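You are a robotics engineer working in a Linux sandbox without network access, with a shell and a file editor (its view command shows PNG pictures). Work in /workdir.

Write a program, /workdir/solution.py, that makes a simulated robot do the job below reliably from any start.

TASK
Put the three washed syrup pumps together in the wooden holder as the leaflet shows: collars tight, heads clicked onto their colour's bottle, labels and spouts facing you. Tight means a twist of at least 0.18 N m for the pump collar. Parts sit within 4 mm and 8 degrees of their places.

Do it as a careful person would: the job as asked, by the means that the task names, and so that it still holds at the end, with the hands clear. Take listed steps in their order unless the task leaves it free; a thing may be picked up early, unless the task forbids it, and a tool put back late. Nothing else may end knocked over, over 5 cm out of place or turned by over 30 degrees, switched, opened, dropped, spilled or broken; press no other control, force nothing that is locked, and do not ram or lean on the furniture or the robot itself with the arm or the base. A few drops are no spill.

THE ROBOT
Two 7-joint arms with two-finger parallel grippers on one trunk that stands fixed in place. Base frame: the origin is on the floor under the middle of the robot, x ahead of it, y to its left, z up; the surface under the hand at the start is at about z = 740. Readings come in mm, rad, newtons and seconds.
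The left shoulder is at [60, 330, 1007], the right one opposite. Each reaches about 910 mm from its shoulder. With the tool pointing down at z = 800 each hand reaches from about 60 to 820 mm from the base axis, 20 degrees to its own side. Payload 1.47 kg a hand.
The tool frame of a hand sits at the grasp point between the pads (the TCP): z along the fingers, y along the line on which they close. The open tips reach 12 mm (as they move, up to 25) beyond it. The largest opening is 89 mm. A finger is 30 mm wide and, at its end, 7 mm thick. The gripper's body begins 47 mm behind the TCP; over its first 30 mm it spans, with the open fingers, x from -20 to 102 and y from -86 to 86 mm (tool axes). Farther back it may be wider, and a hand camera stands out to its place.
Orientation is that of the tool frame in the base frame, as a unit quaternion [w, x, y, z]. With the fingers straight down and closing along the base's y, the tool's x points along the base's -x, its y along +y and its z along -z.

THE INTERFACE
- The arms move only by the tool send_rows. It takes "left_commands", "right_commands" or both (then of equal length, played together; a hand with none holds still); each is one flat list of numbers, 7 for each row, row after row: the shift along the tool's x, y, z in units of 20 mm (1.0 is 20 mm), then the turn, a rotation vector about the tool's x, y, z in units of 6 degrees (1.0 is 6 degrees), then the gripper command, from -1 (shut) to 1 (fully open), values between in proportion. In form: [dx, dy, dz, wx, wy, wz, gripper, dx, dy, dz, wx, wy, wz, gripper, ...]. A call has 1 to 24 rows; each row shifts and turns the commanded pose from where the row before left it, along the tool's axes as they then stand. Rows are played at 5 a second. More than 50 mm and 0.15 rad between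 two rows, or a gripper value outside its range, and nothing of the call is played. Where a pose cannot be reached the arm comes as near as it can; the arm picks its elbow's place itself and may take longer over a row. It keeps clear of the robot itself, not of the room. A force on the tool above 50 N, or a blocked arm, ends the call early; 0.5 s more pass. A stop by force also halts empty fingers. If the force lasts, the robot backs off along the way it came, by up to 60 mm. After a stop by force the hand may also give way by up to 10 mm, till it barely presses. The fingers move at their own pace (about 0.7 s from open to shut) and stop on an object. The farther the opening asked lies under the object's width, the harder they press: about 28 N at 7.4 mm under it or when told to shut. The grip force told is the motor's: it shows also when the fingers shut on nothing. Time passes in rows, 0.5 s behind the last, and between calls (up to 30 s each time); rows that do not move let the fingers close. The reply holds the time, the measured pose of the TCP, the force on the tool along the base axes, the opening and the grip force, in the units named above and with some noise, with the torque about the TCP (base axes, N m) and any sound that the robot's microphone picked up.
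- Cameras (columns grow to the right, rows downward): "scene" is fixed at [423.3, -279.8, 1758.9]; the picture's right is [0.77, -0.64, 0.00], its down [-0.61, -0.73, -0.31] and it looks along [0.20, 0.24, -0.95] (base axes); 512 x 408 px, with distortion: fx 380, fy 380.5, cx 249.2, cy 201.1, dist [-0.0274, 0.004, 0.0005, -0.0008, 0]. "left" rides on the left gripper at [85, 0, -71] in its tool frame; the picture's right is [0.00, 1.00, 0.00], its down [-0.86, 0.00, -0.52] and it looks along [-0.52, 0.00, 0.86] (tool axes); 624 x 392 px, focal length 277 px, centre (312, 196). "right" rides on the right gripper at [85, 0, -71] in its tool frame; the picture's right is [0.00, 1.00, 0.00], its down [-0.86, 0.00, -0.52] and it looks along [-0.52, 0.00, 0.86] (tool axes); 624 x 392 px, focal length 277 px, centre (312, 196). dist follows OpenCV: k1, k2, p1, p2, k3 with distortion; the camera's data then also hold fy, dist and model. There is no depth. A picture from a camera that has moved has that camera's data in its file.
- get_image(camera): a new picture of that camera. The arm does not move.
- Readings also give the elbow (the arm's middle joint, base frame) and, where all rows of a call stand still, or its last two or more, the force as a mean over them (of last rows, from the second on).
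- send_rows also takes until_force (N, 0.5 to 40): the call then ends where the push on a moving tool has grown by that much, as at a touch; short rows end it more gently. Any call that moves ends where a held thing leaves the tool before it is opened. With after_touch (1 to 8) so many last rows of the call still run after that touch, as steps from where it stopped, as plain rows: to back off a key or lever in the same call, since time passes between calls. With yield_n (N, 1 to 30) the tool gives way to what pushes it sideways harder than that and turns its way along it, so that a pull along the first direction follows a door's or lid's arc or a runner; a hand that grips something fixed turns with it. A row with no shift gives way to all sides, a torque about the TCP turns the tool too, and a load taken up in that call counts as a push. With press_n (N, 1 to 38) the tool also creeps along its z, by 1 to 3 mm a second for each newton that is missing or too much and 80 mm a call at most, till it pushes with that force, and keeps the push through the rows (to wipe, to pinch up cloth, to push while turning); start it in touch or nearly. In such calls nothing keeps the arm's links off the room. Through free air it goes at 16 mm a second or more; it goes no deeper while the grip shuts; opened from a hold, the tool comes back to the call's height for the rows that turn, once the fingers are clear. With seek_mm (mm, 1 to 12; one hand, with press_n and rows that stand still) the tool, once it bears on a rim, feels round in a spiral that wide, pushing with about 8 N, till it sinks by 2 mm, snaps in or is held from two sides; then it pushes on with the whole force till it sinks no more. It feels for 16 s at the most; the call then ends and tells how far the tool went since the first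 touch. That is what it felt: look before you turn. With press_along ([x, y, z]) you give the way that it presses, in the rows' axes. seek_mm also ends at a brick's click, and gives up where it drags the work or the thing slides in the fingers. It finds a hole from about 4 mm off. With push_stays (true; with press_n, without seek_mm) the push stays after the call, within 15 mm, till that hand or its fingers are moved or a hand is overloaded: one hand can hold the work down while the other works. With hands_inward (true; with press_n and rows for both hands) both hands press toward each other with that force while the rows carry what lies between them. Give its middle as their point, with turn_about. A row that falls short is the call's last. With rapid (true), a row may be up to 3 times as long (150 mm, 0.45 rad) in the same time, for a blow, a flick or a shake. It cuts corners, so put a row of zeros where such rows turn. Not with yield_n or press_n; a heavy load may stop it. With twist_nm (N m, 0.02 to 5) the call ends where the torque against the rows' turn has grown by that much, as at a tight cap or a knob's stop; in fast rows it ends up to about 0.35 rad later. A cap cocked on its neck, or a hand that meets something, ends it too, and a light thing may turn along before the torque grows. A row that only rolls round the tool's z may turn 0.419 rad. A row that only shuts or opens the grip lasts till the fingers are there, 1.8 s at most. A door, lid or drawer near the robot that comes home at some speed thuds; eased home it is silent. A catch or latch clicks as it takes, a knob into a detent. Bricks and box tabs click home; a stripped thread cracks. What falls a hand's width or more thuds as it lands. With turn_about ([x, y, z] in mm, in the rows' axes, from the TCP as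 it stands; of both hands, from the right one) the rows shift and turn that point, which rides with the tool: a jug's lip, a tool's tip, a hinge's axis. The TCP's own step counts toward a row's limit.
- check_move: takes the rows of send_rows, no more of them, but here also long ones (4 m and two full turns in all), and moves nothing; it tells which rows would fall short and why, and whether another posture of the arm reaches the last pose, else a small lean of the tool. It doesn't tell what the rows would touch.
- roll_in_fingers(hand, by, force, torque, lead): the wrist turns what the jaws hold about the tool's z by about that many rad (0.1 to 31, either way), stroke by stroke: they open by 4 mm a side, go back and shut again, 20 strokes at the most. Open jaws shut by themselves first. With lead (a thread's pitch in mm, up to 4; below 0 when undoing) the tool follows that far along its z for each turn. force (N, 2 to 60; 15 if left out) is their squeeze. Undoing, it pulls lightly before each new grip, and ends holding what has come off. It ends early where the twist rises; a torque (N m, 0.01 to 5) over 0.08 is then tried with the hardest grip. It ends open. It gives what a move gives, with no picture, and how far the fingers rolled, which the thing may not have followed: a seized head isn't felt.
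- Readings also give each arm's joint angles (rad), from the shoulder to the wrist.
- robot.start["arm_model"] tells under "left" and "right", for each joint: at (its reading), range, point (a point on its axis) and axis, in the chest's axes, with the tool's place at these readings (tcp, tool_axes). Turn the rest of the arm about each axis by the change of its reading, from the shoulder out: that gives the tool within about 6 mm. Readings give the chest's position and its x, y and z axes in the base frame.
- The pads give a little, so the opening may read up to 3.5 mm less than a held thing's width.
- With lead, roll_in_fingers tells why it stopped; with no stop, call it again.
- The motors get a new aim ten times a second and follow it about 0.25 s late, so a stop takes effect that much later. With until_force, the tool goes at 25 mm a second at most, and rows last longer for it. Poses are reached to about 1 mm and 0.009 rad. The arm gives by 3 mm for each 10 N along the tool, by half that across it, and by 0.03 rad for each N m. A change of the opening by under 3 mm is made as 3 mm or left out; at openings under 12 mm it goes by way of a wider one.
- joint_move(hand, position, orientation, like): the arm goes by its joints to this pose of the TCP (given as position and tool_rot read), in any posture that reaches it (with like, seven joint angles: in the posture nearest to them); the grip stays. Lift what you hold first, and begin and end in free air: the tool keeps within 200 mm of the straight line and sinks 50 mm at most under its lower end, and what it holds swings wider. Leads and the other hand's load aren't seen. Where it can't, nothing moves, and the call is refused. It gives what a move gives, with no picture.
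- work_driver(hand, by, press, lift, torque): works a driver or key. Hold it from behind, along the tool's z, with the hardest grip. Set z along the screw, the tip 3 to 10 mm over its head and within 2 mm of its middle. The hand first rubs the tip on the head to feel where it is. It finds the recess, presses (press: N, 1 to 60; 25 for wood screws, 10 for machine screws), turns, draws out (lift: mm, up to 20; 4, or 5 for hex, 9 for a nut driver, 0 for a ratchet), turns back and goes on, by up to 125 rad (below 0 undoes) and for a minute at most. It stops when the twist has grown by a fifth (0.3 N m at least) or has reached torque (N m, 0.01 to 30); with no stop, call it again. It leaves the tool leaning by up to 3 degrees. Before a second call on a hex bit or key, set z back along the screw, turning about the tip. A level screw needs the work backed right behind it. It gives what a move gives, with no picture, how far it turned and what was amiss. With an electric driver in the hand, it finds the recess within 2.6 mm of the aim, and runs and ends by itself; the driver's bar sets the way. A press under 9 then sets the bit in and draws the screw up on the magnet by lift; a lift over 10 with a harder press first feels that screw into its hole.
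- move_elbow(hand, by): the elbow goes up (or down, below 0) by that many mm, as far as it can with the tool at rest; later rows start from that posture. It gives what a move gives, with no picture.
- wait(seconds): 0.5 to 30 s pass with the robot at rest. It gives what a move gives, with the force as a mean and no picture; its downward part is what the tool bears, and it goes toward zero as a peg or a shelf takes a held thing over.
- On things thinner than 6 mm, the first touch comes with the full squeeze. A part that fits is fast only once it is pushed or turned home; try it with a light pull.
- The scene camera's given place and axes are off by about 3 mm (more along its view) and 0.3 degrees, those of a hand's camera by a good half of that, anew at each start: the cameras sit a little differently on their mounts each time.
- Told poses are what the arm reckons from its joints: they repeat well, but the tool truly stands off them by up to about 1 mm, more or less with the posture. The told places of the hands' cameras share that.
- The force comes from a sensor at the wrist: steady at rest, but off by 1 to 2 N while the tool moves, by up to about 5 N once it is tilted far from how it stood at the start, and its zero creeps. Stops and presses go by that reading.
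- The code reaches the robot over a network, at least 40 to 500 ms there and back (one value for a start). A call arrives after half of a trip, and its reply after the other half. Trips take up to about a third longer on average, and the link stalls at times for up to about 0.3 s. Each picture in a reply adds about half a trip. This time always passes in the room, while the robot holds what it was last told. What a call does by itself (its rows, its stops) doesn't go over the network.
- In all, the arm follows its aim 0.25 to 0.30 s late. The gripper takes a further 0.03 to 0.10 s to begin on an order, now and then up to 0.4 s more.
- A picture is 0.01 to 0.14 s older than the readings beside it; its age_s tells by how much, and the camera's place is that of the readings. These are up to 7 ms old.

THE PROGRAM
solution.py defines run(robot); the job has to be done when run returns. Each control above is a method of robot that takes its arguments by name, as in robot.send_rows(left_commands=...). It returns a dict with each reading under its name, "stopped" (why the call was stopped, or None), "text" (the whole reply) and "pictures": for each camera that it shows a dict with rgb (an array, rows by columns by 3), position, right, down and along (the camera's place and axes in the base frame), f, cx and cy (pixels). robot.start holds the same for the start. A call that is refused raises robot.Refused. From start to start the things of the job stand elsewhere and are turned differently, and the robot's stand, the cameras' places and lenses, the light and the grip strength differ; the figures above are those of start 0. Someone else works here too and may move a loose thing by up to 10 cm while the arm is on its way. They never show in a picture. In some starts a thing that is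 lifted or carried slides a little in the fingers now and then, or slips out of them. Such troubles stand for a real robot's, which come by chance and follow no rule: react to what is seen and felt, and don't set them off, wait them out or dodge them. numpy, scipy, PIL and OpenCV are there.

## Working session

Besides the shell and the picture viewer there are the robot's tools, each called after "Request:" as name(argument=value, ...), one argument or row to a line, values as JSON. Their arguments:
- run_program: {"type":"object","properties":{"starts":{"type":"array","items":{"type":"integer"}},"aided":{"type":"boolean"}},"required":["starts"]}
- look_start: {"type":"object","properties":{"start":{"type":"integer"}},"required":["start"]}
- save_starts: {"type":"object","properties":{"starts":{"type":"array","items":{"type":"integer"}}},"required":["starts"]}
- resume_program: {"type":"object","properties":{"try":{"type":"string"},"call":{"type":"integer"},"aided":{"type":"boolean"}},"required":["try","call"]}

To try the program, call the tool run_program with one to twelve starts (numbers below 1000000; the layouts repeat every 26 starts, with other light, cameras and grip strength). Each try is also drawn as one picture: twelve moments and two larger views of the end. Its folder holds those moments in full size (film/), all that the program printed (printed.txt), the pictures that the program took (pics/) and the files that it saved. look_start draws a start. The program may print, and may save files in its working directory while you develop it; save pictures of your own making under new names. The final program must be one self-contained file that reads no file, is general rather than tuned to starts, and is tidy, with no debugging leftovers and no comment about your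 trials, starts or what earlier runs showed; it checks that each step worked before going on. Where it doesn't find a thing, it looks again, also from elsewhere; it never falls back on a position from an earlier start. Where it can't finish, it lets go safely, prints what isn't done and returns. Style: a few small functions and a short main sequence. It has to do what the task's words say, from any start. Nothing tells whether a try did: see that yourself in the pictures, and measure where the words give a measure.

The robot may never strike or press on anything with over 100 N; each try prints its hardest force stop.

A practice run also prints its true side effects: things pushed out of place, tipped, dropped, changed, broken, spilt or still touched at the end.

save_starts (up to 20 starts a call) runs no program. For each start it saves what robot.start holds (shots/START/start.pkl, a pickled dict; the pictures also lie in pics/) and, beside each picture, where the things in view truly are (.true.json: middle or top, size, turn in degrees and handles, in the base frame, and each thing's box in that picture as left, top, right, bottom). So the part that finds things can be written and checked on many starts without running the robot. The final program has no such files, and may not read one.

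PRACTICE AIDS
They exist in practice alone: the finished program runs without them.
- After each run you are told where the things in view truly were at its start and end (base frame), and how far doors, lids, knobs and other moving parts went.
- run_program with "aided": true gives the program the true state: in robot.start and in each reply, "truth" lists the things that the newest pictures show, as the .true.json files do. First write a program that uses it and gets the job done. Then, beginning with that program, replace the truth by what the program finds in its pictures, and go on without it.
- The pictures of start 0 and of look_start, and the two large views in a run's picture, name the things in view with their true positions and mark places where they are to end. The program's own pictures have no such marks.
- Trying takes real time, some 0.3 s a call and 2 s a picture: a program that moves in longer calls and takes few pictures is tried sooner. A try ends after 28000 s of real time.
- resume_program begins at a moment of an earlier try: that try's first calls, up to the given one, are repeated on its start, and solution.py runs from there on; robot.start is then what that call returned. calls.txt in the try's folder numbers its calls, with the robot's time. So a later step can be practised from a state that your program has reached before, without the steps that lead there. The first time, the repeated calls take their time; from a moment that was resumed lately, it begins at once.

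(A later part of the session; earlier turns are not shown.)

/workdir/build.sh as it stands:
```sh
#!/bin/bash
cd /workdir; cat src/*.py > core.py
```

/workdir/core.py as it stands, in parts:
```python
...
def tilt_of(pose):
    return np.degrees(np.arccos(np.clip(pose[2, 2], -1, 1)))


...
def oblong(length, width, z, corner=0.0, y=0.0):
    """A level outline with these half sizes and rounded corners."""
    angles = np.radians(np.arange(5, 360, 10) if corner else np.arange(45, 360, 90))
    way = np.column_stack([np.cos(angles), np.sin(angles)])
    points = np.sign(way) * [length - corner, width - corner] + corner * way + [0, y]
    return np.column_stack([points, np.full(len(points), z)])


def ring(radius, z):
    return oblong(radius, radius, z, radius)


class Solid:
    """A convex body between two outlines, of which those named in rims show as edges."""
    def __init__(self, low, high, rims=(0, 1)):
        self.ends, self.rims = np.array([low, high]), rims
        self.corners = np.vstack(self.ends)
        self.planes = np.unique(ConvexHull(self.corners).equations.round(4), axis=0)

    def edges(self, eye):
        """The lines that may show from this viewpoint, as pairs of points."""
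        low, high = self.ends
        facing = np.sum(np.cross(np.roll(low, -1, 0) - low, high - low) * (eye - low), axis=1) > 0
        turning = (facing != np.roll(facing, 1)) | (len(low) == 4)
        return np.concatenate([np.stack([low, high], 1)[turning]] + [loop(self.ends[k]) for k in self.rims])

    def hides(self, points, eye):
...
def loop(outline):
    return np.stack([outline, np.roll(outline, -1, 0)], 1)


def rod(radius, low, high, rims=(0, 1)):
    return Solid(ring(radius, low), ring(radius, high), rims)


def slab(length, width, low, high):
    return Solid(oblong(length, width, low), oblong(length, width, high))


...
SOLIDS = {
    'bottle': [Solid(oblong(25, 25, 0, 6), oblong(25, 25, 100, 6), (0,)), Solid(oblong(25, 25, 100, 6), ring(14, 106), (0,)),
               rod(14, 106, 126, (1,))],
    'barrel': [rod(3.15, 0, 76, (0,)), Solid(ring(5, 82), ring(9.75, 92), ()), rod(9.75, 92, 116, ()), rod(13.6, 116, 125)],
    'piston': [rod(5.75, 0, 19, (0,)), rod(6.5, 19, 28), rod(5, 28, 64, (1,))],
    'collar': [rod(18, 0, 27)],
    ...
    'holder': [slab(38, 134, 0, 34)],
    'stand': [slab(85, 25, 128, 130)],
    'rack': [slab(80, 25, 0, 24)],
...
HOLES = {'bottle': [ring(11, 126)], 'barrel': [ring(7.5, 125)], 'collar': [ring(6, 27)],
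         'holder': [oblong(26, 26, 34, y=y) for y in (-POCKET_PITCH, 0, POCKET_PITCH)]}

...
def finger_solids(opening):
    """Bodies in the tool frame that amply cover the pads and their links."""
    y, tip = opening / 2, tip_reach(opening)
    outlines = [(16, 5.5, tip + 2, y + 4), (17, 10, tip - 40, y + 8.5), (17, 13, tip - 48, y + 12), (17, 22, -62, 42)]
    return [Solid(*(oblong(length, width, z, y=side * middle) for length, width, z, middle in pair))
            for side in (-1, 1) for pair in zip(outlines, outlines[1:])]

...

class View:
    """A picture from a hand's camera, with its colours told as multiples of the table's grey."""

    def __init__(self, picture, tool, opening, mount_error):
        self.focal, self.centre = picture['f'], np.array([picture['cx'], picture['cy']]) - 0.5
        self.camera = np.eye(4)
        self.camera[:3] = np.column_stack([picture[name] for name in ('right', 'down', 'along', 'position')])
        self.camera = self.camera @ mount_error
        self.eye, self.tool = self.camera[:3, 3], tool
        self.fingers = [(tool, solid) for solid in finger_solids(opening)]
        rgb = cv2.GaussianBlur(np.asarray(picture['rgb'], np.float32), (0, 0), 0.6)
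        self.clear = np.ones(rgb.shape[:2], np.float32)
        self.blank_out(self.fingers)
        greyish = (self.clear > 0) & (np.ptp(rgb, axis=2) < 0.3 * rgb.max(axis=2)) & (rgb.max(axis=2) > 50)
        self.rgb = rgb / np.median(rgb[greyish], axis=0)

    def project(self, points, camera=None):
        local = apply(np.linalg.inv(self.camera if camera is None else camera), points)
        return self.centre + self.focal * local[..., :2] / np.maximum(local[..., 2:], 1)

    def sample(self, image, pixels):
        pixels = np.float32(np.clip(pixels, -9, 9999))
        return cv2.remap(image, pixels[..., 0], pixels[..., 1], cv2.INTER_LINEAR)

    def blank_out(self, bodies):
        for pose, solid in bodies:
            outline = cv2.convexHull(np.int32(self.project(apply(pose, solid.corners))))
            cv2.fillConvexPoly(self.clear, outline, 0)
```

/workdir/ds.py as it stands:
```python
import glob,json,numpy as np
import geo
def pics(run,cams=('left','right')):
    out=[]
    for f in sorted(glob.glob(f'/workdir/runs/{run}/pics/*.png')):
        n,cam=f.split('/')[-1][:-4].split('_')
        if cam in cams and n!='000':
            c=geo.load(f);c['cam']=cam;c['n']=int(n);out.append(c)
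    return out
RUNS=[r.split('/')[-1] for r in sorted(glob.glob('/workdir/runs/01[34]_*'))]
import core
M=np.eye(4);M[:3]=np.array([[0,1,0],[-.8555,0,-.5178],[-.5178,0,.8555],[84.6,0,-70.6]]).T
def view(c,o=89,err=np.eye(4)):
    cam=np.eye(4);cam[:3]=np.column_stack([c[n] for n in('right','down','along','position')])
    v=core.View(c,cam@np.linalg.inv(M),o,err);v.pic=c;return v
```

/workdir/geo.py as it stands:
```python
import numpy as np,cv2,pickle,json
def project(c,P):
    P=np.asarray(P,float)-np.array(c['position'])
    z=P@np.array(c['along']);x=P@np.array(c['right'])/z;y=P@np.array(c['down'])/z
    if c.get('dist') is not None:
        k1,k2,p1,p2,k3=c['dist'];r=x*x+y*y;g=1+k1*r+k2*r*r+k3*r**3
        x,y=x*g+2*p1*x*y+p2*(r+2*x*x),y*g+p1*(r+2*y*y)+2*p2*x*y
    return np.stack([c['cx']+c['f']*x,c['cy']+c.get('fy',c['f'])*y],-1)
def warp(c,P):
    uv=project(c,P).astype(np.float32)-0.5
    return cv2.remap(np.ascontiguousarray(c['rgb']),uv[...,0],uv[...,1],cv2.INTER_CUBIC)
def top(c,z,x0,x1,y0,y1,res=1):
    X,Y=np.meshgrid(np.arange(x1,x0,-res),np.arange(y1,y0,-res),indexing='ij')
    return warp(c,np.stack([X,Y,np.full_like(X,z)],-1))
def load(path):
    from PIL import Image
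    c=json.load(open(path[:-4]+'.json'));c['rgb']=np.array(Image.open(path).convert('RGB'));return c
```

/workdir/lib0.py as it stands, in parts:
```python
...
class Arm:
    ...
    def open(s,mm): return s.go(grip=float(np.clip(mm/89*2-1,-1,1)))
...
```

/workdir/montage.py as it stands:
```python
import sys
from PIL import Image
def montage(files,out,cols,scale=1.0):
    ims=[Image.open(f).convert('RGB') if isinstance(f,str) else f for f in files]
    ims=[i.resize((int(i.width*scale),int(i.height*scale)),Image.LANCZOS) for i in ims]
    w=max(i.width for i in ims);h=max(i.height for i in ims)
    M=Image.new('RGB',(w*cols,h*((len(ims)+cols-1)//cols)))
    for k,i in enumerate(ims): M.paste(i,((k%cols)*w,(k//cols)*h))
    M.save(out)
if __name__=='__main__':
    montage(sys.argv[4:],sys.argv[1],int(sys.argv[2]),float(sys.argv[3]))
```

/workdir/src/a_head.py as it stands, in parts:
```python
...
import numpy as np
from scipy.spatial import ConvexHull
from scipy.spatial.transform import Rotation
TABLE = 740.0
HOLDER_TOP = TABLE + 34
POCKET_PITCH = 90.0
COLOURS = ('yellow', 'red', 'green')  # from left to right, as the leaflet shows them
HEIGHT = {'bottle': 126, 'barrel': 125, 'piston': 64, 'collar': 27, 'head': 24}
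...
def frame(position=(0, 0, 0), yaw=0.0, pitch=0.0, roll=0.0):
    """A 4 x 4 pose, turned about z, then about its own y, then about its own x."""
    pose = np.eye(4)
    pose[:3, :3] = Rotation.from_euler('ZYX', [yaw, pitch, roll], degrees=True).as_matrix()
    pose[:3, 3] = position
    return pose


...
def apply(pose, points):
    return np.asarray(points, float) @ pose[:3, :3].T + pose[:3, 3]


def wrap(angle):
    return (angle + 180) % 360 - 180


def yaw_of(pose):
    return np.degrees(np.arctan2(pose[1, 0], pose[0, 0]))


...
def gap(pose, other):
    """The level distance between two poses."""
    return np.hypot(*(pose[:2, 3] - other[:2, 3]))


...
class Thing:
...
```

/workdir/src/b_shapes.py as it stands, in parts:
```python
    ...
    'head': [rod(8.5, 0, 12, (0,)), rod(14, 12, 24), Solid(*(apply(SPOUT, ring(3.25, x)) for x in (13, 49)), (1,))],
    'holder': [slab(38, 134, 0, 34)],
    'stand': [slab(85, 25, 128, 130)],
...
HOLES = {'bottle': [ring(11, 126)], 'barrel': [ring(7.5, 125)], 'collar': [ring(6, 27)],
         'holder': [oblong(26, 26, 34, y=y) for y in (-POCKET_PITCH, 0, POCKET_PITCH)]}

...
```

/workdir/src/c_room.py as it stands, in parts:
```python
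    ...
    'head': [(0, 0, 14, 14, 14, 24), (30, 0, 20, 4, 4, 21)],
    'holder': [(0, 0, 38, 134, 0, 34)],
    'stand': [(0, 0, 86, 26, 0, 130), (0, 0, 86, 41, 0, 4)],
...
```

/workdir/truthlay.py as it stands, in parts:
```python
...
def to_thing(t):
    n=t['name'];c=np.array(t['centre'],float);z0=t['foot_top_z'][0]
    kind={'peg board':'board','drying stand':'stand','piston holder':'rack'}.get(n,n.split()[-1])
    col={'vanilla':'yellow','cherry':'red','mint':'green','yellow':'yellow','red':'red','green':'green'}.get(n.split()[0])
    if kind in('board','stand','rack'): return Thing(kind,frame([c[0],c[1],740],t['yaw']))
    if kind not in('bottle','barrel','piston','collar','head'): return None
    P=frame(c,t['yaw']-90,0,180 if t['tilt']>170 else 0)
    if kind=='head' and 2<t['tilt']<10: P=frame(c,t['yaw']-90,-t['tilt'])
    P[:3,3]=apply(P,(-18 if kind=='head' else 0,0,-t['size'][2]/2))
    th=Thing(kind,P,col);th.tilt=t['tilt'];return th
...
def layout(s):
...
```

```bash
cd /workdir; python - <<'E'
s=open('src/e_view.py').read()
i=s.index('class View')
s=s[:i]+'''# Each tone's span of hue, saturation and brightness, the table's brightness being 1.
TONES = {
    'red': ((-12, 8), (0.25, 1), (0.3, 9)), 'brown': ((8, 25), (0.22, 1), (0.12, 1.3)), 'wood': ((25, 38), (0.28, 1), (0.25, 9)),
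    'yellow': ((38, 58), (0.3, 1), (0.35, 9)), 'green': ((100, 165), (0.17, 1), (0.25, 9)),
    'black': ((-180, 180), (0, 0.25), (0, 0.6)), 'dark': ((-180, 180), (0, 0.15), (0.3, 0.8)), 'white': ((-180, 180), (0, 0.14), (1.3, 9)),
}


def bodies_of(things):
    return [(thing.pose, solid) for thing in things for solid in SOLIDS[thing.kind]]


class View:
    """A picture from a hand's camera, with its colours told as multiples of the table's grey."""

    def __init__(self, picture, tool, opening, mount_error):
        self.focal, self.centre = picture['f'], np.array([picture['cx'], picture['cy']]) - 0.5
        self.camera = np.eye(4)
        self.camera[:3] = np.column_stack([picture[name] for name in ('right', 'down', 'along', 'position')])
        self.camera = self.camera @ mount_error
        self.tool, self.fingers = tool, [(tool, solid) for solid in finger_solids(opening)]
        self.rgb = cv2.GaussianBlur(np.asarray(picture['rgb'], np.float32), (0, 0), 0.6)
        top = self.rgb.max(axis=2)
        greyish = (self.clear_of([]) > 0) & (np.ptp(self.rgb, axis=2) < 0.3 * top) & (top > 50)
        self.rgb /= np.median(self.rgb[greyish], axis=0)
        self.hsv = cv2.cvtColor(self.rgb, cv2.COLOR_RGB2HSV)
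        self.hsv[..., 0] = wrap(self.hsv[..., 0])

    @property
    def eye(self):
        return self.camera[:3, 3]

    def project(self, points, nudge=np.eye(4)):
        local = apply(np.linalg.inv(self.camera @ nudge), points)
        return self.centre + self.focal * local[..., :2] / np.maximum(local[..., 2:], 1)

    def shows(self, pixels, margin=3):
        return np.all(np.abs(pixels - self.centre) < self.centre - margin, axis=-1)

    def tone(self, name):
        low, high = np.array(TONES[name], float).T
        return np.float32(cv2.inRange(self.hsv, low, high) > 0)

    def clear_of(self, things):
        """1 at the pixels that show neither the fingers nor these things."""
        clear = np.ones(self.rgb.shape[:2], np.float32)
        for pose, solid in self.fingers + bodies_of(things):
            cv2.fillConvexPoly(clear, cv2.convexHull(np.int32(self.project(apply(pose, solid.corners)))), 0)
        return cv2.erode(clear, np.ones((5, 5)))

    def sees(self, points, bodies):
        """Which of the points lie in the picture with nothing in front of them."""
        seen = self.shows(self.project(points))
        sight = points.mean(axis=0) - self.eye
        for pose, solid in self.fingers + bodies:
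            middle = apply(pose, solid.middle) - self.eye
            aside = np.linalg.norm(middle - sight * np.clip(middle @ sight / (sight @ sight), 0, 1))
            if seen.any() and aside < solid.radius + np.linalg.norm(np.ptp(points, axis=0)) / 2:
                back = np.linalg.inv(pose)
                seen[seen] = ~solid.hides(apply(back, points[seen]), apply(back, self.eye))
        return seen


def sample(image, pixels):
    pixels = np.float32(np.clip(pixels, -9, 9999))
    return cv2.remap(image, pixels[..., 0], pixels[..., 1], cv2.INTER_LINEAR)


# ---------------------------------------------------------------- fitting a shape to the edges in pictures

REACH = np.arange(-20, 20.25, 0.5)  # the pixels across an expected edge at which the real one is sought


def nudged(by):
    """A pose from three shifts and three small turns."""
    pose = frame(by[:3])
    pose[:3, :3] = Rotation.from_rotvec(by[3:], degrees=True).as_matrix()
    return pose


def visible_edges(thing, view, bodies):
    """Points on the thing's edges as the view should show them, their directions in the picture, and their lengths."""
    eye = apply(np.linalg.inv(thing.pose), view.eye)
    lines = [solid.edges(eye) for solid in SOLIDS[thing.kind]] + [loop(hole) for hole in HOLES.get(thing.kind, [])]
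    lines = apply(thing.pose, np.concatenate(lines))
    spans = np.diff(view.project(lines), axis=1)[:, 0]
    lengths = np.linalg.norm(spans, axis=1) + 1e-6
    counts = np.ceil(np.minimum(lengths, 600) / 4).astype(int)
    index = np.repeat(np.arange(len(lines)), counts)
    share = np.concatenate([(np.arange(n) + 0.5) / n for n in counts])[:, None]
    points = lines[index, 0] * (1 - share) + lines[index, 1] * share
    seen = view.sees(points, bodies + bodies_of([thing]))
    index = index[seen]
    return points[seen], spans[index] / lengths[index, None], np.minimum(lengths / counts, 4)[index]


def edge_evidence(thing, view, bodies, pivot):
    """For each edge point: the contrast met across it, how it shifts with the thing and the camera, and its length."""
    points, along, lengths = visible_edges(thing, view, bodies)
    if len(points) < 8:
        return None
    pixels, across = view.project(points), along[:, ::-1] * [1, -1]
    scan = pixels[:, None] + REACH[:, None] * across[:, None]
    colours = sum(sample(view.rgb, scan + side * along[:, None]) for side in (-1.2, 0, 1.2)) / 3
    contrast = np.linalg.norm(np.gradient(colours, 0.5, axis=1), axis=2) * view.shows(scan, 1)
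    contrast = gaussian_filter1d(contrast, 1, axis=1) / np.sqrt(colours.max(axis=2).mean(axis=1, keepdims=True) + 0.05)
    steps = [nudged(by) for by in 0.1 * np.eye(6)]
    moved = [view.project(apply(pivot @ step @ np.linalg.inv(pivot), points)) for step in steps]
    moved += [view.project(points, step) for step in steps]
    return contrast, np.einsum('kij,ij->ik', np.array(moved) - pixels, across) / 0.1, lengths


def best_guess(contrast, shifts, lengths):
    """Tries many changes of pose, ever closer round the best, for the one that lays the most edge on contrast."""
    table, rows = np.minimum(contrast, 0.15) * lengths[:, None], np.arange(len(lengths))[:, None]
    dice, best = np.random.default_rng(0).normal(size=(400, shifts.shape[1])), np.zeros(shifts.shape[1])
    dice[0] = 0
    for scale, blur in ((1, 3), (0.5, 2), (0.25, 1)):
        tries = best + scale * dice
        columns = np.clip(np.round((shifts @ tries.T - REACH[0]) / 0.5), 0, len(REACH) - 1).astype(int)
        sums = gaussian_filter1d(table, blur, axis=1)[rows, columns].sum(axis=0)
        best = tries[np.argmax(sums * (1 - 0.01 * np.sum(tries ** 2, axis=1)))]
    return best


def nearest_edges(contrast, expected):
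    """Where the clearest edge near each expected place lies, and how clear it is."""
    before, middle, after = contrast[:, :-2], contrast[:, 1:-1], contrast[:, 2:]
    peaks = np.where((middle > before) & (middle >= after), middle, 0)
    columns = np.argmax(np.sqrt(peaks) * np.exp(-((REACH[1:-1] - expected[:, None]) / 2.5) ** 2), axis=1)
    a, b, c = (side[np.arange(len(columns)), columns] for side in (before, middle, after))
    return REACH[columns + 1] + 0.25 * (a - c) / np.minimum(a - 2 * b + c, -1e-6), b


def fit(thing, views, others, spread, pivot=None, camera_spread=np.zeros(6)):
    """Moves a thing onto its edges in the views, and scores it by the share of them that were found.

    spread tells how far it may be off along and about the axes of pivot: by default level ones through its middle.
    With camera_spread the views' camera is corrected too, and that correction is returned.
    """
    if pivot is None:
        pivot = frame(apply(thing.pose, (0, 0, HEIGHT.get(thing.kind, 0) / 2)))
    spreads, bodies = np.append(spread, camera_spread), bodies_of(others)
    start, so_far, correction, thing.score = thing.pose, np.zeros(12), np.eye(4), 0.0
    for round_ in range(3):
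        evidence = [found for found in (edge_evidence(thing, view, bodies, pivot) for view in views) if found]
        if not evidence:
            break
        contrast, shifts, lengths = (np.concatenate(part) for part in zip(*evidence))
        shifts = shifts * spreads
        change = np.zeros(12) if round_ else best_guess(contrast, shifts, lengths)
        for _ in range(4):
            places, clearness = nearest_edges(contrast, shifts @ change)
            misses = places - shifts @ change
            weights = 0.5 * lengths * np.clip(clearness / 0.06 - 0.25, 0, 1) / (1 + (misses / 0.7) ** 2) ** 2
            change = np.linalg.solve(shifts.T * weights @ shifts + np.eye(12), shifts.T * weights @ places - so_far)
        so_far += change
        thing.pose = pivot @ nudged((so_far * spreads)[:6]) @ np.linalg.inv(pivot) @ start
        thing.score = lengths @ ((np.abs(misses) < 1) & (clearness > 0.035)) / (lengths.sum() + 15)
        for view in views:
            view.camera = view.camera @ nudged((change * spreads)[6:])
        correction = correction @ nudged((change * spreads)[6:])
    return correction
'''
open('src/e_view.py','w').write(s)
s=open('src/b_shapes.py').read()
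s=s.replace("        self.planes =","        self.middle = self.corners.mean(axis=0)\n        self.radius = np.linalg.norm(self.corners - self.middle, axis=1).max()\n        self.planes =")
open('src/b_shapes.py','w').write(s)
s=open('src/a_head.py').read()
s=s.replace("from scipy.spatial import ConvexHull","from scipy.ndimage import gaussian_filter1d\nfrom scipy.spatial import ConvexHull")
open('src/a_head.py','w').write(s)
E
cat >> ds.py <<'E'
import cv2
from PIL import Image
def overlay(v,t,others=(),size=None,zoom=4,gain=1.3):
    P,_,_=core.visible_edges(t,v,core.bodies_of(others))
    if len(P)==0: return None
    uv=v.project(P);c=(uv.min(0)+uv.max(0))/2;h=(size or np.ptp(uv,axis=0).max()*1.25+10)/2
    z=zoom if size else 300/(2*h)
    A=np.array([[z,0,-(c[0]-h)*z],[0,z,-(c[1]-h)*z]]);n=int(round(2*h*z))
    im=cv2.warpAffine(np.clip(v.rgb,0,None)**0.7*110*gain,A,(n,n),flags=cv2.INTER_CUBIC);im=np.clip(im,0,255).astype(np.uint8)
    for p in uv: cv2.circle(im,tuple(np.int32(np.round((A@[*p,1])*8))),7,(0,255,255),-1,cv2.LINE_AA,3)
    cv2.putText(im,f'{t.kind} {t.score:.2f}',(3,12),0,0.45,(255,0,255),1)
    return Image.fromarray(im)
E
./build.sh; python - <<'E'
from ds import *
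from truthlay import layout
from core import *
import time
np.set_printoptions(precision=2,suppress=True,linewidth=170)
for r in RUNS:
    s=int(r.split('start')[1]);T=layout(s)
    V=[view(c) for c in pics(r)][-4:]
    H=[t for t in T if t.kind=='holder'][0];p0=H.pose[:3,3].copy();t0=time.time()
    C=fit(H,V,[t for t in T if t is not H],(2,2,0,0,0,0.5),camera_spread=np.array([2,2,2,.2,.2,.2]))
    print(s,H.pose[:3,3]-p0,round(yaw_of(H.pose),2),round(H.score,2),C[:3,3],Rotation.from_matrix(C[:3,:3]).as_rotvec(degrees=True),round(time.time()-t0,2))
import montage
montage.montage([overlay(v,H,size=400,zoom=1.9) for v in V],'v/a.png',2)
E
```

```text
260 [-0.02  1.1   0.  ] -0.14 0.97 [-0.01  0.59  2.81] [-0.07  0.12  0.04] 0.26
282 [0.56 0.64 0.  ] -0.24 0.98 [0.15 0.12 0.36] [-0.16  0.03 -0.02] 0.29
263 [0.4 0.9 0. ] -0.02 0.98 [ 0.45 -0.84  4.1 ] [-0.14 -0.03 -0.09] 0.29
266 [-1.09  1.74  0.  ] 0.02 0.95 [ 1.07 -1.88  2.85] [-0.13 -0.05 -0.04] 0.3
269 [ 0.47 -0.5   0.  ] -0.15 0.96 [0.89 1.15 1.98] [ 0.19 -0.06 -0.12] 0.33
271 [-1.39  0.24  0.  ] -0.04 0.97 [-0.23 -0.4  -0.73] [-0.17  0.07  0.03] 0.32
272 [ 0.45 -0.13  0.  ] -0.02 0.96 [ 0.57 -2.75  0.45] [-0.13  0.03  0.06] 0.29
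275 [-0.58  0.58  0.  ] -0.04 0.97 [-0.68 -0.65 -1.45] [0.03 0.1  0.04] 0.28
277 [ 1.41 -0.87  0.  ] -0.07 0.96 [ 0.08 -0.99 -2.55] [-0.04  0.08 -0.01] 0.3
278 [ 0.06 -1.69  0.  ] -0.05 0.97 [-0.26 -1.02  0.6 ] [-0.08 -0.01 -0.04] 0.29
280 [0.12 0.74 0.  ] 0.09 0.98 [ 0.2  -0.67  5.43] [-0.06  0.01 -0.01] 0.2
281 [-0.27  0.16  0.  ] -0.11 0.97 [-1.38 -1.49  0.19] [-0.02 -0.02 -0.02] 0.19
283 [-0.75  1.53  0.  ] 0.02 0.98 [-0.58 -0.79 -1.12] [-0.17  0.08  0.03] 0.22
285 [-0.45  0.72  0.  ] 0.15 0.97 [-0.68 -2.52 -0.07] [-0.17 -0.19 -0.05] 0.2
```

```bash
cd /workdir; cat > t_fit.py <<'E'
from ds import *
from truthlay import layout
from core import *
import montage,sys
np.set_printoptions(precision=2,suppress=True,linewidth=170)
ims=[]
for r in RUNS[1:5]:
    s=int(r.split('start')[1]);T=layout(s)
    V=[view(c) for c in pics(r)][-4:]
    H=[t for t in T if t.kind=='holder'][0]
    fit(H,V,[t for t in T if t is not H],(2,2,0,0,0,0.5),camera_spread=np.array([1.2,1.2,2.5,.15,.15,.15]))
    for t in T:
        if t.kind in('bottle','collar','head','piston','barrel','rack','board'):
            O=[o for o in T if o is not t]
            n=[visible_edges(t,v,bodies_of(O))[2].sum() for v in V];k=int(np.argmax(n))
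            if n[k]<100: continue
            p0=t.pose[:3,3].copy();fit(t,V,O,(3,3,0.3,0,0,4));ims.append((t.kind,n[k],overlay(V[k],t,O),t.pose[:3,3]-p0))
out=[]
for kind,c in(('bottle',4),('collar',3),('head',5),('piston',3),('barrel',2),('rack',2),('board',1)):
    for a in sorted([i for i in ims if i[0]==kind],key=lambda a:-a[1])[:c]: out.append(a[2]);print(kind,a[3])
montage.montage(out,'v/a.png',5)
E
python t_fit.py
```

```text
bottle [0.55 2.48 0.06]
bottle [ 0.96 -0.76 -0.97]
bottle [0.26 2.76 0.14]
bottle [ 1.2  -1.39 -0.15]
collar [ 0.64 -0.69 -0.24]
collar [ 1.46  0.01 -0.32]
collar [ 0.94 -0.21 -0.2 ]
head [ 2.15 -0.2   0.03]
head [ 0.22  0.58 -0.12]
head [ 0.78 -1.35 -0.04]
head [ 1.7   0.94 -0.13]
head [-0.3   1.03 -0.03]
piston [-1.36  0.77 -0.06]
piston [ 0.25 -0.53 -0.11]
piston [-0.09  0.75 -0.03]
barrel [-1.08  1.08 -0.48]
barrel [-0.69  1.   -0.17]
rack [-0.14  2.13 -1.06]
rack [-0.02 -0.09 -0.95]
board [ 1.44  0.43 -1.94]
```

View /workdir/v/a.png

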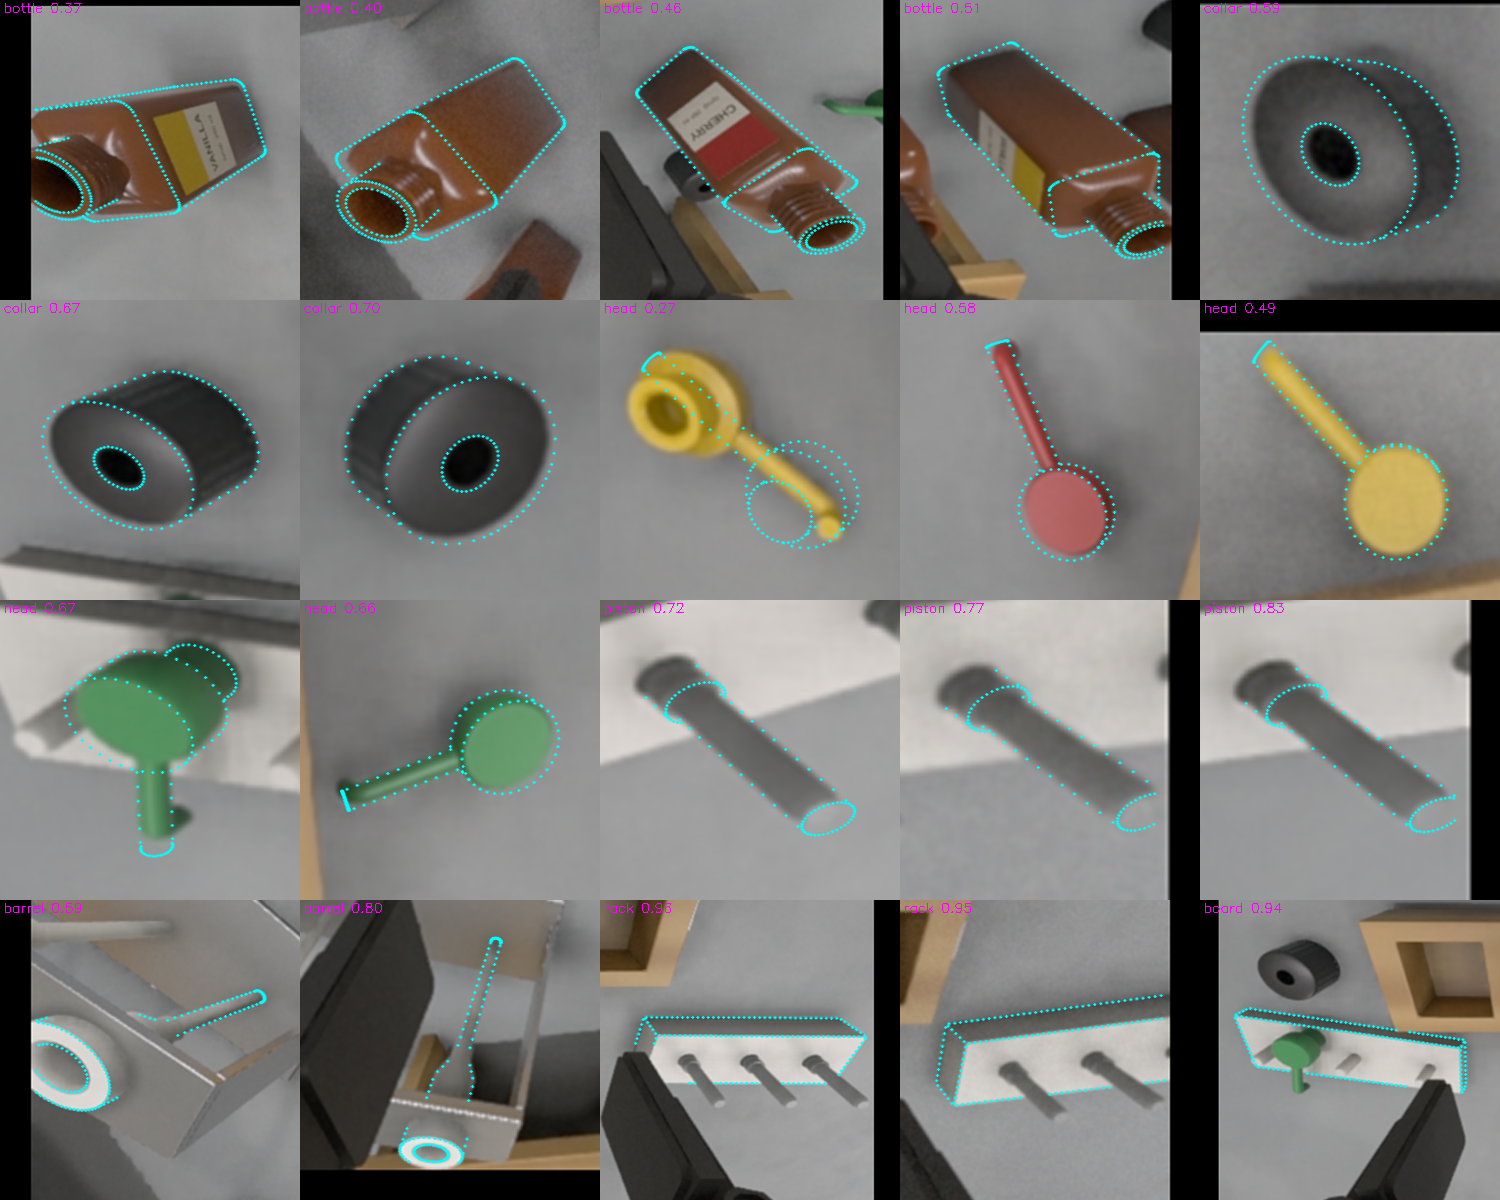

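```bash
cd /workdir; sed -i "s/P=frame(c,t\['yaw'\]-90,0,180 if t\['tilt'\]>170 else 0)/P=frame(c,t['yaw']+90,0,180) if t['tilt']>170 else frame(c,t['yaw']-90)/" truthlay.py
cat > t_dims.py <<'E'
from ds import *
from truthlay import layout
from core import *
import core,sys,pickle,copy
np.set_printoptions(precision=2,suppress=True,linewidth=170)
def tube(a,b,r,rims=(1,)):
    a,b=np.array(a,float),np.array(b,float);d=b-a
    F=frame(a,0,np.degrees(np.arctan2(d[0],d[2])))
    return Solid(apply(F,ring(r,0)),apply(F,ring(r,np.linalg.norm(d))),rims)
MODELS={
'holder':(dict(l=38,w=134,h=34,p=26,pitch=90),lambda p:([slab(p['l'],p['w'],0,p['h'])],[oblong(p['p'],p['p'],p['h'],y=y*p['pitch']) for y in(-1,0,1)])),
'rack':(dict(l=80,w=25,h=24),lambda p:([slab(p['l'],p['w'],0,p['h'])],[])),
'board':(dict(l=85,w=25,h=11),lambda p:([slab(p['l'],p['w'],0,p['h'])],[])),
'collar':(dict(r0=17.8,r1=17.3,h=26,z0=0,ri=6,zi=27),lambda p:([Solid(ring(p['r0'],p['z0']),ring(p['r1'],p['h']))],[ring(p['ri'],max(p['zi'],p['h']))])),
'head':(dict(rs=8.5,rd=13.2,z1=12,z2=24,rp=3,zp=17,zq=17,xe=47,rt=2.8,zt=9),lambda p:([rod(p['rs'],0,p['z1'],(0,)),rod(p['rd'],p['z1'],p['z2']),tube((12,0,p['zp']),(p['xe'],0,p['zq']),p['rp'],()),tube((p['xe'],0,p['zq']),(p['xe']+.01,0,p['zt']),p['rt'],())],[])),
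'bottle':(dict(w=25,c=6,z0=1,z1=97,w2=21,z2=103,rn=13.5,zt=126,ri=11),lambda p:([Solid(oblong(p['w'],p['w'],p['z0'],p['c']),oblong(p['w'],p['w'],p['z1'],p['c']),(0,)),Solid(oblong(p['w'],p['w'],p['z1'],p['c']),oblong(p['w2'],p['w2'],p['z2'],p['c']),()),rod(p['rn'],p['z2'],p['zt'],(1,))],[ring(p['ri'],p['zt'])])),
'barrel':(dict(rt=3.15,rb=9.75,rf=13.6,zf=116,zt=125,ri=7.5),lambda p:([rod(p['rt'],0,76,(0,)),Solid(ring(5,82),ring(p['rb'],92),()),rod(p['rb'],92,p['zf'],()),rod(p['rf'],p['zf'],p['zt'])],[ring(p['ri'],p['zt'])])),
'piston':(dict(rp=6.5,zp=28,rs=5,zt=64),lambda p:([rod(5.75,0,19,(0,)),rod(p['rp'],19,p['zp']),rod(p['rs'],p['zp'],p['zt'],(1,))],[])),
}
def use(kind,p): core.SOLIDS[kind],core.HOLES[kind]=MODELS[kind][1](p)
def lines_of(model,t,v):
    eye=apply(np.linalg.inv(t.pose),v.eye)
    return apply(t.pose,np.concatenate([s.edges(eye) for s in model[0]]+[loop(h) for h in model[1]]))
DATA=[]
for r in RUNS:
    s=int(r.split('start')[1]);T=layout(s)
    if s%26==23: continue
    V=[view(c) for c in pics(r)][-4:]
    H=[t for t in T if t.kind=='holder'][0]
    fit(H,V,[t for t in T if t is not H],(2,2,0,0,0,0.5),camera_spread=np.array([1.2,1.2,2.5,.15,.15,.15]))
    DATA.append((T,V))
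for kind in sys.argv[1:]:
    p=dict(MODELS[kind][0]);names=list(p);n=len(names)
    for it in range(4):
        use(kind,p);A=np.eye(n)*1.0;b=np.zeros(n);sc=[]
        models=[MODELS[kind][1]({**p,k:p[k]+1e-3}) for k in names]
        for T,V in DATA:
            for t in T:
                if t.kind!=kind or 2<tilt_of(t.pose)<90: continue
                O=[o for o in T if o is not t];B=bodies_of(O)
                spread=np.array((3,3,0.3,0,0,4.));cs=np.array([1.2,1.2,2.5,.15,.15,.15])*(kind=='holder')
                fit(t,V,O,spread,camera_spread=cs)
                J=[];R=[];W=[]
                for v in V:
                    ev=edge_evidence(t,v,B,frame(t.pose[:3,3]))
                    if not ev: continue
                    P,al,ln=visible_edges(t,v,B);ac=al[:,::-1]*[1,-1]
                    L=lines_of((SOLIDS[kind],HOLES[kind]),t,v);d=L[:,1]-L[:,0]
                    u=np.clip(np.einsum('ijk,jk->ij',P[:,None]-L[None,:,0],d)/(d*d).sum(1),0,1)
                    k=np.argmin(np.linalg.norm(L[None,:,0]+u[...,None]*d[None]-P[:,None],axis=2),1);u=u[np.arange(len(k)),k][:,None]
                    cols=[]
                    for m in models:
                        L2=lines_of(m,t,v)
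                        if L2.shape!=L.shape: cols.append(0*ln);continue
                        c=((v.project(L2[k,0]*(1-u)+L2[k,1]*u)-v.project(P))*ac).sum(1)/1e-3;cols.append(np.where(abs(c)<20,c,0))
                    pl,cl=nearest_edges(ev[0],0*ln)
                    J.append(np.column_stack(cols+[ev[1]*np.append(spread,cs)]));R.append(pl);W.append(0.5*ln*np.clip(cl/0.06-.25,0,1)/(1+(pl/1.2)**2)**2)
                if not J or sum(map(len,R))<60: continue
                J=np.vstack(J);R=np.concatenate(R);W=np.concatenate(W);sc.append(t.score)
                N=J.T*W@J;g=J.T*W@R;K=np.linalg.inv(N[n:,n:]+np.eye(12))
                A+=N[:n,:n]-N[:n,n:]@K@N[n:,:n];b+=g[:n]-N[:n,n:]@K@g[n:]
        d=np.linalg.solve(A,b)*1.3
        print(kind,len(sc),'score',np.percentile(sc,[10,50]),{k:round(float(x),2) for k,x in p.items()}) if it in(0,3) else None
        for k,x in zip(names,d): p[k]+=np.clip(x,-2,2)
E
python t_dims.py holder rack board collar > v/d1.txt & python t_dims.py head bottle barrel piston; wait; cat v/d1.txt
```

```text
head 33 score [0.73 0.83] {'rs': 8.5, 'rd': 13.2, 'z1': 12.0, 'z2': 24.0, 'rp': 3.0, 'zp': 17.0, 'zq': 17.0, 'xe': 47.0, 'rt': 2.8, 'zt': 9.0}
head 33 score [0.78 0.87] {'rs': 9.0, 'rd': 12.91, 'z1': 11.84, 'z2': 23.12, 'rp': 3.14, 'zp': 17.88, 'zq': 16.43, 'xe': 46.41, 'rt': 3.01, 'zt': 9.02}
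bottle 27 score [0.53 0.67] {'w': 25.0, 'c': 6.0, 'z0': 1.0, 'z1': 97.0, 'w2': 21.0, 'z2': 103.0, 'rn': 13.5, 'zt': 126.0, 'ri': 11.0}
bottle 27 score [0.74 0.84] {'w': 24.36, 'c': 6.97, 'z0': 1.72, 'z1': 95.63, 'w2': 20.65, 'z2': 102.78, 'rn': 13.46, 'zt': 125.53, 'ri': 10.98}
barrel 21 score [0.55 0.74] {'rt': 3.15, 'rb': 9.75, 'rf': 13.6, 'zf': 116.0, 'zt': 125.0, 'ri': 7.5}
barrel 21 score [0.65 0.79] {'rt': 3.34, 'rb': 10.57, 'rf': 13.79, 'zf': 116.0, 'zt': 124.59, 'ri': 8.33}
piston 34 score [0.73 0.77] {'rp': 6.5, 'zp': 28.0, 'rs': 5.0, 'zt': 64.0}
piston 34 score [0.76 0.79] {'rp': 6.35, 'zp': 26.8, 'rs': 4.81, 'zt': 63.63}
holder 13 score [0.96 0.97] {'l': 38.0, 'w': 134.0, 'h': 34.0, 'p': 26.0, 'pitch': 90.0}
holder 13 score [0.97 0.98] {'l': 37.54, 'w': 134.34, 'h': 35.45, 'p': 26.09, 'pitch': 89.91}
rack 13 score [0.91 0.96] {'l': 80.0, 'w': 25.0, 'h': 24.0}
rack 13 score [0.89 0.96] {'l': 80.07, 'w': 25.15, 'h': 24.32}
board 7 score [0.88 0.91] {'l': 85.0, 'w': 25.0, 'h': 11.0}
board 7 score [0.88 0.93] {'l': 84.89, 'w': 24.83, 'h': 12.14}
collar 31 score [0.83 0.9 ] {'r0': 17.8, 'r1': 17.3, 'h': 26.0, 'z0': 0.0, 'ri': 6.0, 'zi': 27.0}
collar 30 score [0.85 0.92] {'r0': 17.85, 'r1': 17.51, 'h': 26.14, 'z0': 0.5, 'ri': 5.42, 'zi': 27.28}
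```

```bash
cd /workdir; sed -i "s/'holder': \[slab(38, 134, 0, 34)\]/'holder': [slab(37.5, 134.4, 0, 35.5)]/; s/oblong(26, 26, 34, y=y)/oblong(26, 26, 35.5, y=y)/" src/b_shapes.py; ./build.sh
sed -i "s/dict(l=38,w=134,h=34,p=26,pitch=90)/dict(l=37.5,w=134.4,h=35.5,p=26,pitch=90)/; s/dict(w=25,c=6,z0=1,z1=97,w2=21,z2=103/dict(w=24.4,c=7,z0=2,z1=96,w2=20.6,z2=103/" t_dims.py
python t_dims.py holder rack board collar > v/d1.txt & python t_dims.py head bottle barrel piston | awk 'NR%2==0'; wait; awk 'NR%2==0' v/d1.txt
```

```text
head 32 score [0.78 0.88] {'rs': 8.77, 'rd': 12.9, 'z1': 12.34, 'z2': 23.66, 'rp': 3.14, 'zp': 18.42, 'zq': 17.18, 'xe': 46.52, 'rt': 2.97, 'zt': 9.02}
bottle 27 score [0.74 0.85] {'w': 24.27, 'c': 7.03, 'z0': 3.02, 'z1': 96.07, 'w2': 20.76, 'z2': 103.08, 'rn': 13.42, 'zt': 126.06, 'ri': 10.9}
barrel 21 score [0.61 0.77] {'rt': 3.34, 'rb': 10.36, 'rf': 13.72, 'zf': 116.5, 'zt': 125.31, 'ri': 8.28}
piston 34 score [0.76 0.8 ] {'rp': 6.51, 'zp': 27.57, 'rs': 4.78, 'zt': 64.39}
holder 13 score [0.97 0.98] {'l': 37.54, 'w': 134.34, 'h': 35.45, 'p': 26.09, 'pitch': 89.91}
rack 13 score [0.89 0.96] {'l': 80.07, 'w': 25.15, 'h': 24.32}
board 7 score [0.88 0.93] {'l': 84.89, 'w': 24.83, 'h': 12.14}
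collar 30 score [0.85 0.92] {'r0': 17.85, 'r1': 17.51, 'h': 26.16, 'z0': 0.53, 'ri': 5.42, 'zi': 27.31}
```

```bash
cd /workdir; python - <<'E'
s=open('src/b_shapes.py').read()
i=s.index('SPOUT =');j=s.index("    'holder': [slab")
s=s[:i]+'''def pipe(radius, start, end):
    way = np.subtract(end, start)
    pose = frame(start, pitch=np.degrees(np.arctan2(way[0], way[2])))
    return Solid(apply(pose, ring(radius, 0)), apply(pose, ring(radius, np.linalg.norm(way))), ())


SOLIDS = {
    'bottle': [Solid(oblong(24.3, 24.3, 3, 7), oblong(24.3, 24.3, 96, 7), (0,)),
               Solid(oblong(24.3, 24.3, 96, 7), oblong(20.7, 20.7, 103, 7), ()), rod(13.4, 103, 126, (1,))],
    'barrel': [rod(3.3, 0, 76, (0,)), Solid(ring(5, 82), ring(10.2, 92), ()), rod(10.2, 92, 116.4, ()), rod(13.7, 116.4, 125.2)],
    'piston': [rod(5.75, 0, 19, (0,)), rod(6.5, 19, 27.6), rod(4.8, 27.6, 64.2, (1,))],
    'collar': [Solid(ring(17.85, 0.4), ring(17.5, 26.1))],
    'head': [rod(8.7, 0, 12.3, (0,)), rod(12.9, 12.3, 23.7), pipe(3.1, (12, 0, 18.4), (46.5, 0, 17.2)),
             pipe(3, (46.5, 0, 17.2), (46.5, 0, 9))],
'''+s[j:]
i=s.index('HOLES =');j=s.index("         'holder': [oblong")
s=s[:i]+"HOLES = {'bottle': [ring(10.9, 126)], 'barrel': [ring(8.3, 125.2)], 'collar': [ring(5.4, 27.2)], 'head': [ring(5, 0)],\n"+s[j:]
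open('src/b_shapes.py','w').write(s)
s=open('src/a_head.py').read()
s=s.replace("HOLDER_TOP = TABLE + 34","HOLDER_TOP = TABLE + 35.5")
open('src/a_head.py','w').write(s)
s=open('src/c_room.py').read()
s=s.replace("'holder': [(0, 0, 38, 134, 0, 34)]","'holder': [(0, 0, 38, 135, 0, 36)]")
open('src/c_room.py','w').write(s)
E
cat > src/f_find.py <<'E'


# ---------------------------------------------------------------- finding things

CELL = 2.0
GRID = np.stack(np.meshgrid(np.arange(230, 960, CELL), np.arange(-760, 560, CELL), indexing='ij'), axis=-1)
# For each kind: its tone, the height at which to seek its outline, and the turn after which that outline repeats.
SIGNS = {'holder': ('wood', 35, 180), 'rack': ('white', 24, 180), 'board': ('white', 12, 180), 'bottle': ('brown', 60, 90),
         'barrel': ('white', 139, 0), 'piston': ('dark', 50, 0), 'collar': ('black', 18, 0), 'head': (None, 18, 360)}
# The ways in which each kind stands: the height of its origin, and its roll.
STANCES = {'barrel': [(14, 0)], 'piston': [(4, 0)], 'head': [(0, 0), (12, 0), (24, 180)]}


def tone_from_above(views, tone, height, hiding):
    """For each cell of a level plane, the share of the views that show this tone there."""
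    points = np.dstack([GRID, np.full(GRID.shape[:2], TABLE + height)])
    shown, looks = 0, 0.3
    for view in views:
        pixels = view.project(points)
        clear = sample(view.clear_of(hiding), pixels)
        shown, looks = shown + clear * sample(view.tone(tone), pixels), looks + clear
    return shown / looks


def stencil(kind, pose):
    """Weights that sum to 1 over a thing's outline from above, and to -1 over a band round it."""
    half = int(max(np.abs(apply(pose, solid.corners)[:, :2]).max() for solid in SOLIDS[kind]) / CELL) + 8
    inside = np.zeros((2 * half + 1, 2 * half + 1), np.uint8)
    outlines = [(solid.corners, 1) for solid in SOLIDS[kind]] + [(hole, 0) for hole in HOLES[kind][:1]] if kind == 'barrel' \
        else [(solid.corners, 1) for solid in SOLIDS[kind]]
    for points, value in outlines:
        cv2.fillConvexPoly(inside, cv2.convexHull(np.int32(16 * (half + apply(pose, points)[:, 1::-1] / CELL))), value, shift=4)
    band = cv2.dilate(inside, cv2.getStructuringElement(cv2.MORPH_ELLIPSE, (11, 11))) - inside
    return np.float32(inside / inside.sum() - band / band.sum())


def likely_places(kind, shares, period, count):
    """The level poses at which the kind's outline matches the tone best."""
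    yaws = np.arange(0, max(period, 1), 6 if period == 180 else 10)
    matches = np.array([cv2.filter2D(shares, -1, stencil(kind, frame(yaw=yaw))) for yaw in yaws])
    best, places = matches.max(axis=0), []
    for _ in range(count):
        cell = np.unravel_index(np.argmax(best), best.shape)
        if best[cell] > 0.12:
            places.append((frame((*GRID[cell], TABLE), yaws[np.argmax(matches[:, cell[0], cell[1]])]), best[cell]))
        best[np.linalg.norm(GRID - GRID[cell], axis=-1) < 25] = 0
    return places


def resting_spread(kind):
    """How far a standing thing may be from where it is thought to be."""
    return {'head': (4, 4, 2, 2, 2, 8), 'bottle': (4, 4, 0.4, 0, 0, 8), 'piston': (2, 2, 0.4, 1.5, 1.5, 0),
            'barrel': (3, 3, 0.5, 0.5, 0.5, 0), 'collar': (4, 4, 0.4, 0, 0, 0)}.get(kind, (4, 4, 0.3, 0, 0, 3))


def find(kind, colour, views, known):
    """The best match in the views for one more thing of this kind, or None."""
    tone, height, period = SIGNS[kind]
    hiding = [t for t in known if t.kind in (kind, 'bottle', 'leaflet') or t.kind == 'stand' and kind != 'barrel']
    found = []
    for place, match in likely_places(kind, tone_from_above(views, tone or colour, height, hiding), period, 3):
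        for lift, roll in STANCES.get(kind, [(0, 0)]):
            thing = Thing(kind, place @ frame((0, 0, lift), roll=roll), colour)
            fit(thing, views, known, resting_spread(kind))
            found.append((thing.score, match, thing))
    return found
E
python - <<'E'
s=open('/workdir/src/b_shapes.py').read()
s=s.replace("'stand': [slab(85, 25, 128, 130)],","'stand': [slab(85, 25, 127, 130), slab(85, 40, 0, 3)] + [Solid(*(oblong(1.5, 25, z) + (x, 0, 0) for z in (3, 127))) for x in (-83.5, 83.5)],")
open('/workdir/src/b_shapes.py','w').write(s)
E
./build.sh; cat > t_find.py <<'E'
from ds import *
from truthlay import layout
from core import *
import time,sys
np.set_printoptions(precision=1,suppress=True,linewidth=170)
for r in RUNS[int(sys.argv[1])::7]:
    s=int(r.split('start')[1]);T=layout(s)
    V=[view(c) for c in pics(r)][:-4];print('START',s)
    for kind,col in[('holder',None),('barrel',None),('bottle',None),('rack',None),('board',None),('collar',None)]+[('head',c) for c in COLOURS]:
        K={'holder':[],'barrel':['holder','leaflet'],'bottle':['holder','leaflet','stand']}.get(kind,['holder','leaflet','stand','bottle'])
        t0=time.time();F=find(kind,col,V,[t for t in T if t.kind in K])
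        out=[]
        for sc,m,t in F:
            d=min([gap(t.pose,o.pose) for o in T if o.kind==kind and (col is None or o.colour==col)],default=-1)
            out.append(f'({sc:.2f} {m:.2f} d{d:.1f})')
        print(kind,col or '',*out[:6],f'{time.time()-t0:.1f}s')
E
python t_find.py 1 > v/d1.txt & python t_find.py 2; wait; cat v/d1.txt
```

```text
START 263
holder  (0.72 0.65 d1.7) (0.39 0.59 d27.4) (0.42 0.59 d20.0) 2.4s
barrel  (0.10 0.38 d403.4) (0.68 0.37 d1.6) (0.72 0.36 d0.4) 1.1s
bottle  (0.62 0.45 d0.4) (0.64 0.40 d0.9) (0.58 0.32 d1.1) 1.2s
rack  (0.90 0.70 d1.0) (0.21 0.69 d536.2) (0.20 0.57 d515.0) 1.9s
board  (0.62 0.85 d-1.0) (0.43 0.64 d-1.0) (0.40 0.64 d-1.0) 1.6s
collar  (0.90 0.63 d0.3) (0.72 0.55 d0.6) (0.63 0.52 d0.9) 1.0s
head yellow (0.60 0.69 d2.7) (0.53 0.69 d0.7) (0.41 0.69 d4.4) (0.23 0.30 d34.9) (0.22 0.30 d36.6) (0.23 0.30 d35.3) 3.5s
head red (0.63 0.73 d2.2) (0.45 0.73 d1.4) (0.35 0.73 d6.0) (0.28 0.34 d34.9) (0.23 0.34 d36.5) (0.25 0.34 d36.4) 3.9s
head green (0.78 0.74 d2.1) (0.76 0.74 d1.6) (0.35 0.74 d4.9) (0.28 0.32 d39.8) (0.25 0.32 d43.6) (0.26 0.32 d38.6) 3.2s
START 278
holder  (0.81 0.65 d1.6) (0.50 0.59 d30.4) (0.46 0.59 d28.6) 2.3s
barrel  (0.63 0.51 d2.4) (0.74 0.49 d2.3) (0.78 0.48 d2.8) 1.0s
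bottle  (0.65 0.45 d0.4) (0.68 0.41 d3.0) (0.73 0.39 d1.8) 1.1s
rack  (0.84 0.71 d1.8) (0.32 0.71 d587.5) (0.31 0.61 d564.1) 1.7s
board  (0.69 0.85 d0.9) (0.52 0.65 d26.8) (0.48 0.64 d28.4) 1.6s
collar  (0.88 0.54 d1.8) (0.91 0.52 d2.3) (0.81 0.46 d2.4) 1.1s
head yellow (0.85 0.76 d0.4) (0.83 0.76 d0.3) (0.42 0.76 d4.8) (0.26 0.34 d37.2) (0.24 0.34 d36.2) (0.26 0.34 d35.9) 3.9s
head red (0.72 0.78 d1.3) (0.47 0.78 d0.9) (0.40 0.78 d5.8) (0.35 0.34 d31.7) (0.32 0.34 d37.5) (0.35 0.34 d39.1) 2.7s
head green (0.82 0.73 d0.9) (0.51 0.73 d1.7) (0.41 0.73 d2.9) (0.32 0.31 d37.1) (0.25 0.31 d39.4) (0.35 0.31 d36.4) 2.6s
START 282
holder  (0.60 0.61 d10.6) (0.57 0.57 d20.2) (0.49 0.54 d39.4) 1.7s
barrel  (0.80 0.50 d1.8) (0.19 0.39 d199.0) (0.75 0.37 d1.1) 0.5s
bottle  (0.33 0.45 d5.6) (0.64 0.45 d3.2) (0.35 0.41 d24.4) 0.9s
rack  (0.85 0.68 d2.7) (0.58 0.49 d28.2) (0.55 0.48 d24.1) 1.5s
board  (0.90 0.64 d3.3) (0.45 0.60 d437.1) (0.56 0.48 d52.5) 1.4s
collar  (0.90 0.56 d2.5) (0.88 0.55 d3.2) (0.83 0.50 d3.0) 0.7s
head yellow (0.50 0.55 d2.9) (0.39 0.55 d6.8) (0.75 0.55 d3.1) (0.30 0.27 d35.7) (0.28 0.27 d35.1) (0.29 0.27 d32.5) 1.9s
head red (0.85 0.75 d3.6) (0.42 0.75 d3.5) (0.42 0.75 d3.5) (0.23 0.30 d38.1) (0.26 0.30 d32.4) (0.25 0.30 d36.5) 2.6s
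head green (0.50 0.45 d3.0) (0.83 0.45 d3.1) (0.36 0.45 d5.2) (0.30 0.20 d29.2) (0.32 0.20 d32.4) (0.32 0.20 d36.9) 2.5s
START 277
holder  (0.51 0.58 d12.3) (0.49 0.56 d19.0) (0.43 0.53 d43.8) 2.3s
barrel  (0.73 0.48 d0.4) (0.76 0.44 d0.3) (0.73 0.42 d0.7) 0.9s
bottle  (0.50 0.42 d0.7) (0.49 0.42 d5.8) (0.56 0.40 d5.5) 1.2s
rack  (0.85 0.65 d1.4) (0.28 0.53 d548.6) (0.48 0.47 d28.2) 1.3s
board  (0.70 0.68 d-1.0) (0.41 0.58 d-1.0) (0.51 0.53 d-1.0) 1.6s
collar  (0.88 0.63 d3.8) (0.77 0.54 d0.7) (0.61 0.50 d6.4) 1.1s
head yellow (0.66 0.74 d4.4) (0.47 0.74 d5.1) (0.34 0.74 d3.4) (0.26 0.33 d36.3) (0.25 0.33 d34.0) (0.28 0.33 d35.3) 3.5s
head red (0.78 0.76 d3.9) (0.40 0.76 d4.4) (0.34 0.76 d2.6) (0.29 0.32 d30.3) (0.26 0.32 d31.3) (0.24 0.32 d33.2) 3.7s
head green (0.72 0.67 d2.7) (0.43 0.67 d7.0) (0.47 0.67 d3.5) (0.28 0.28 d24.4) (0.25 0.28 d24.1) (0.26 0.28 d29.6) 3.5s
```

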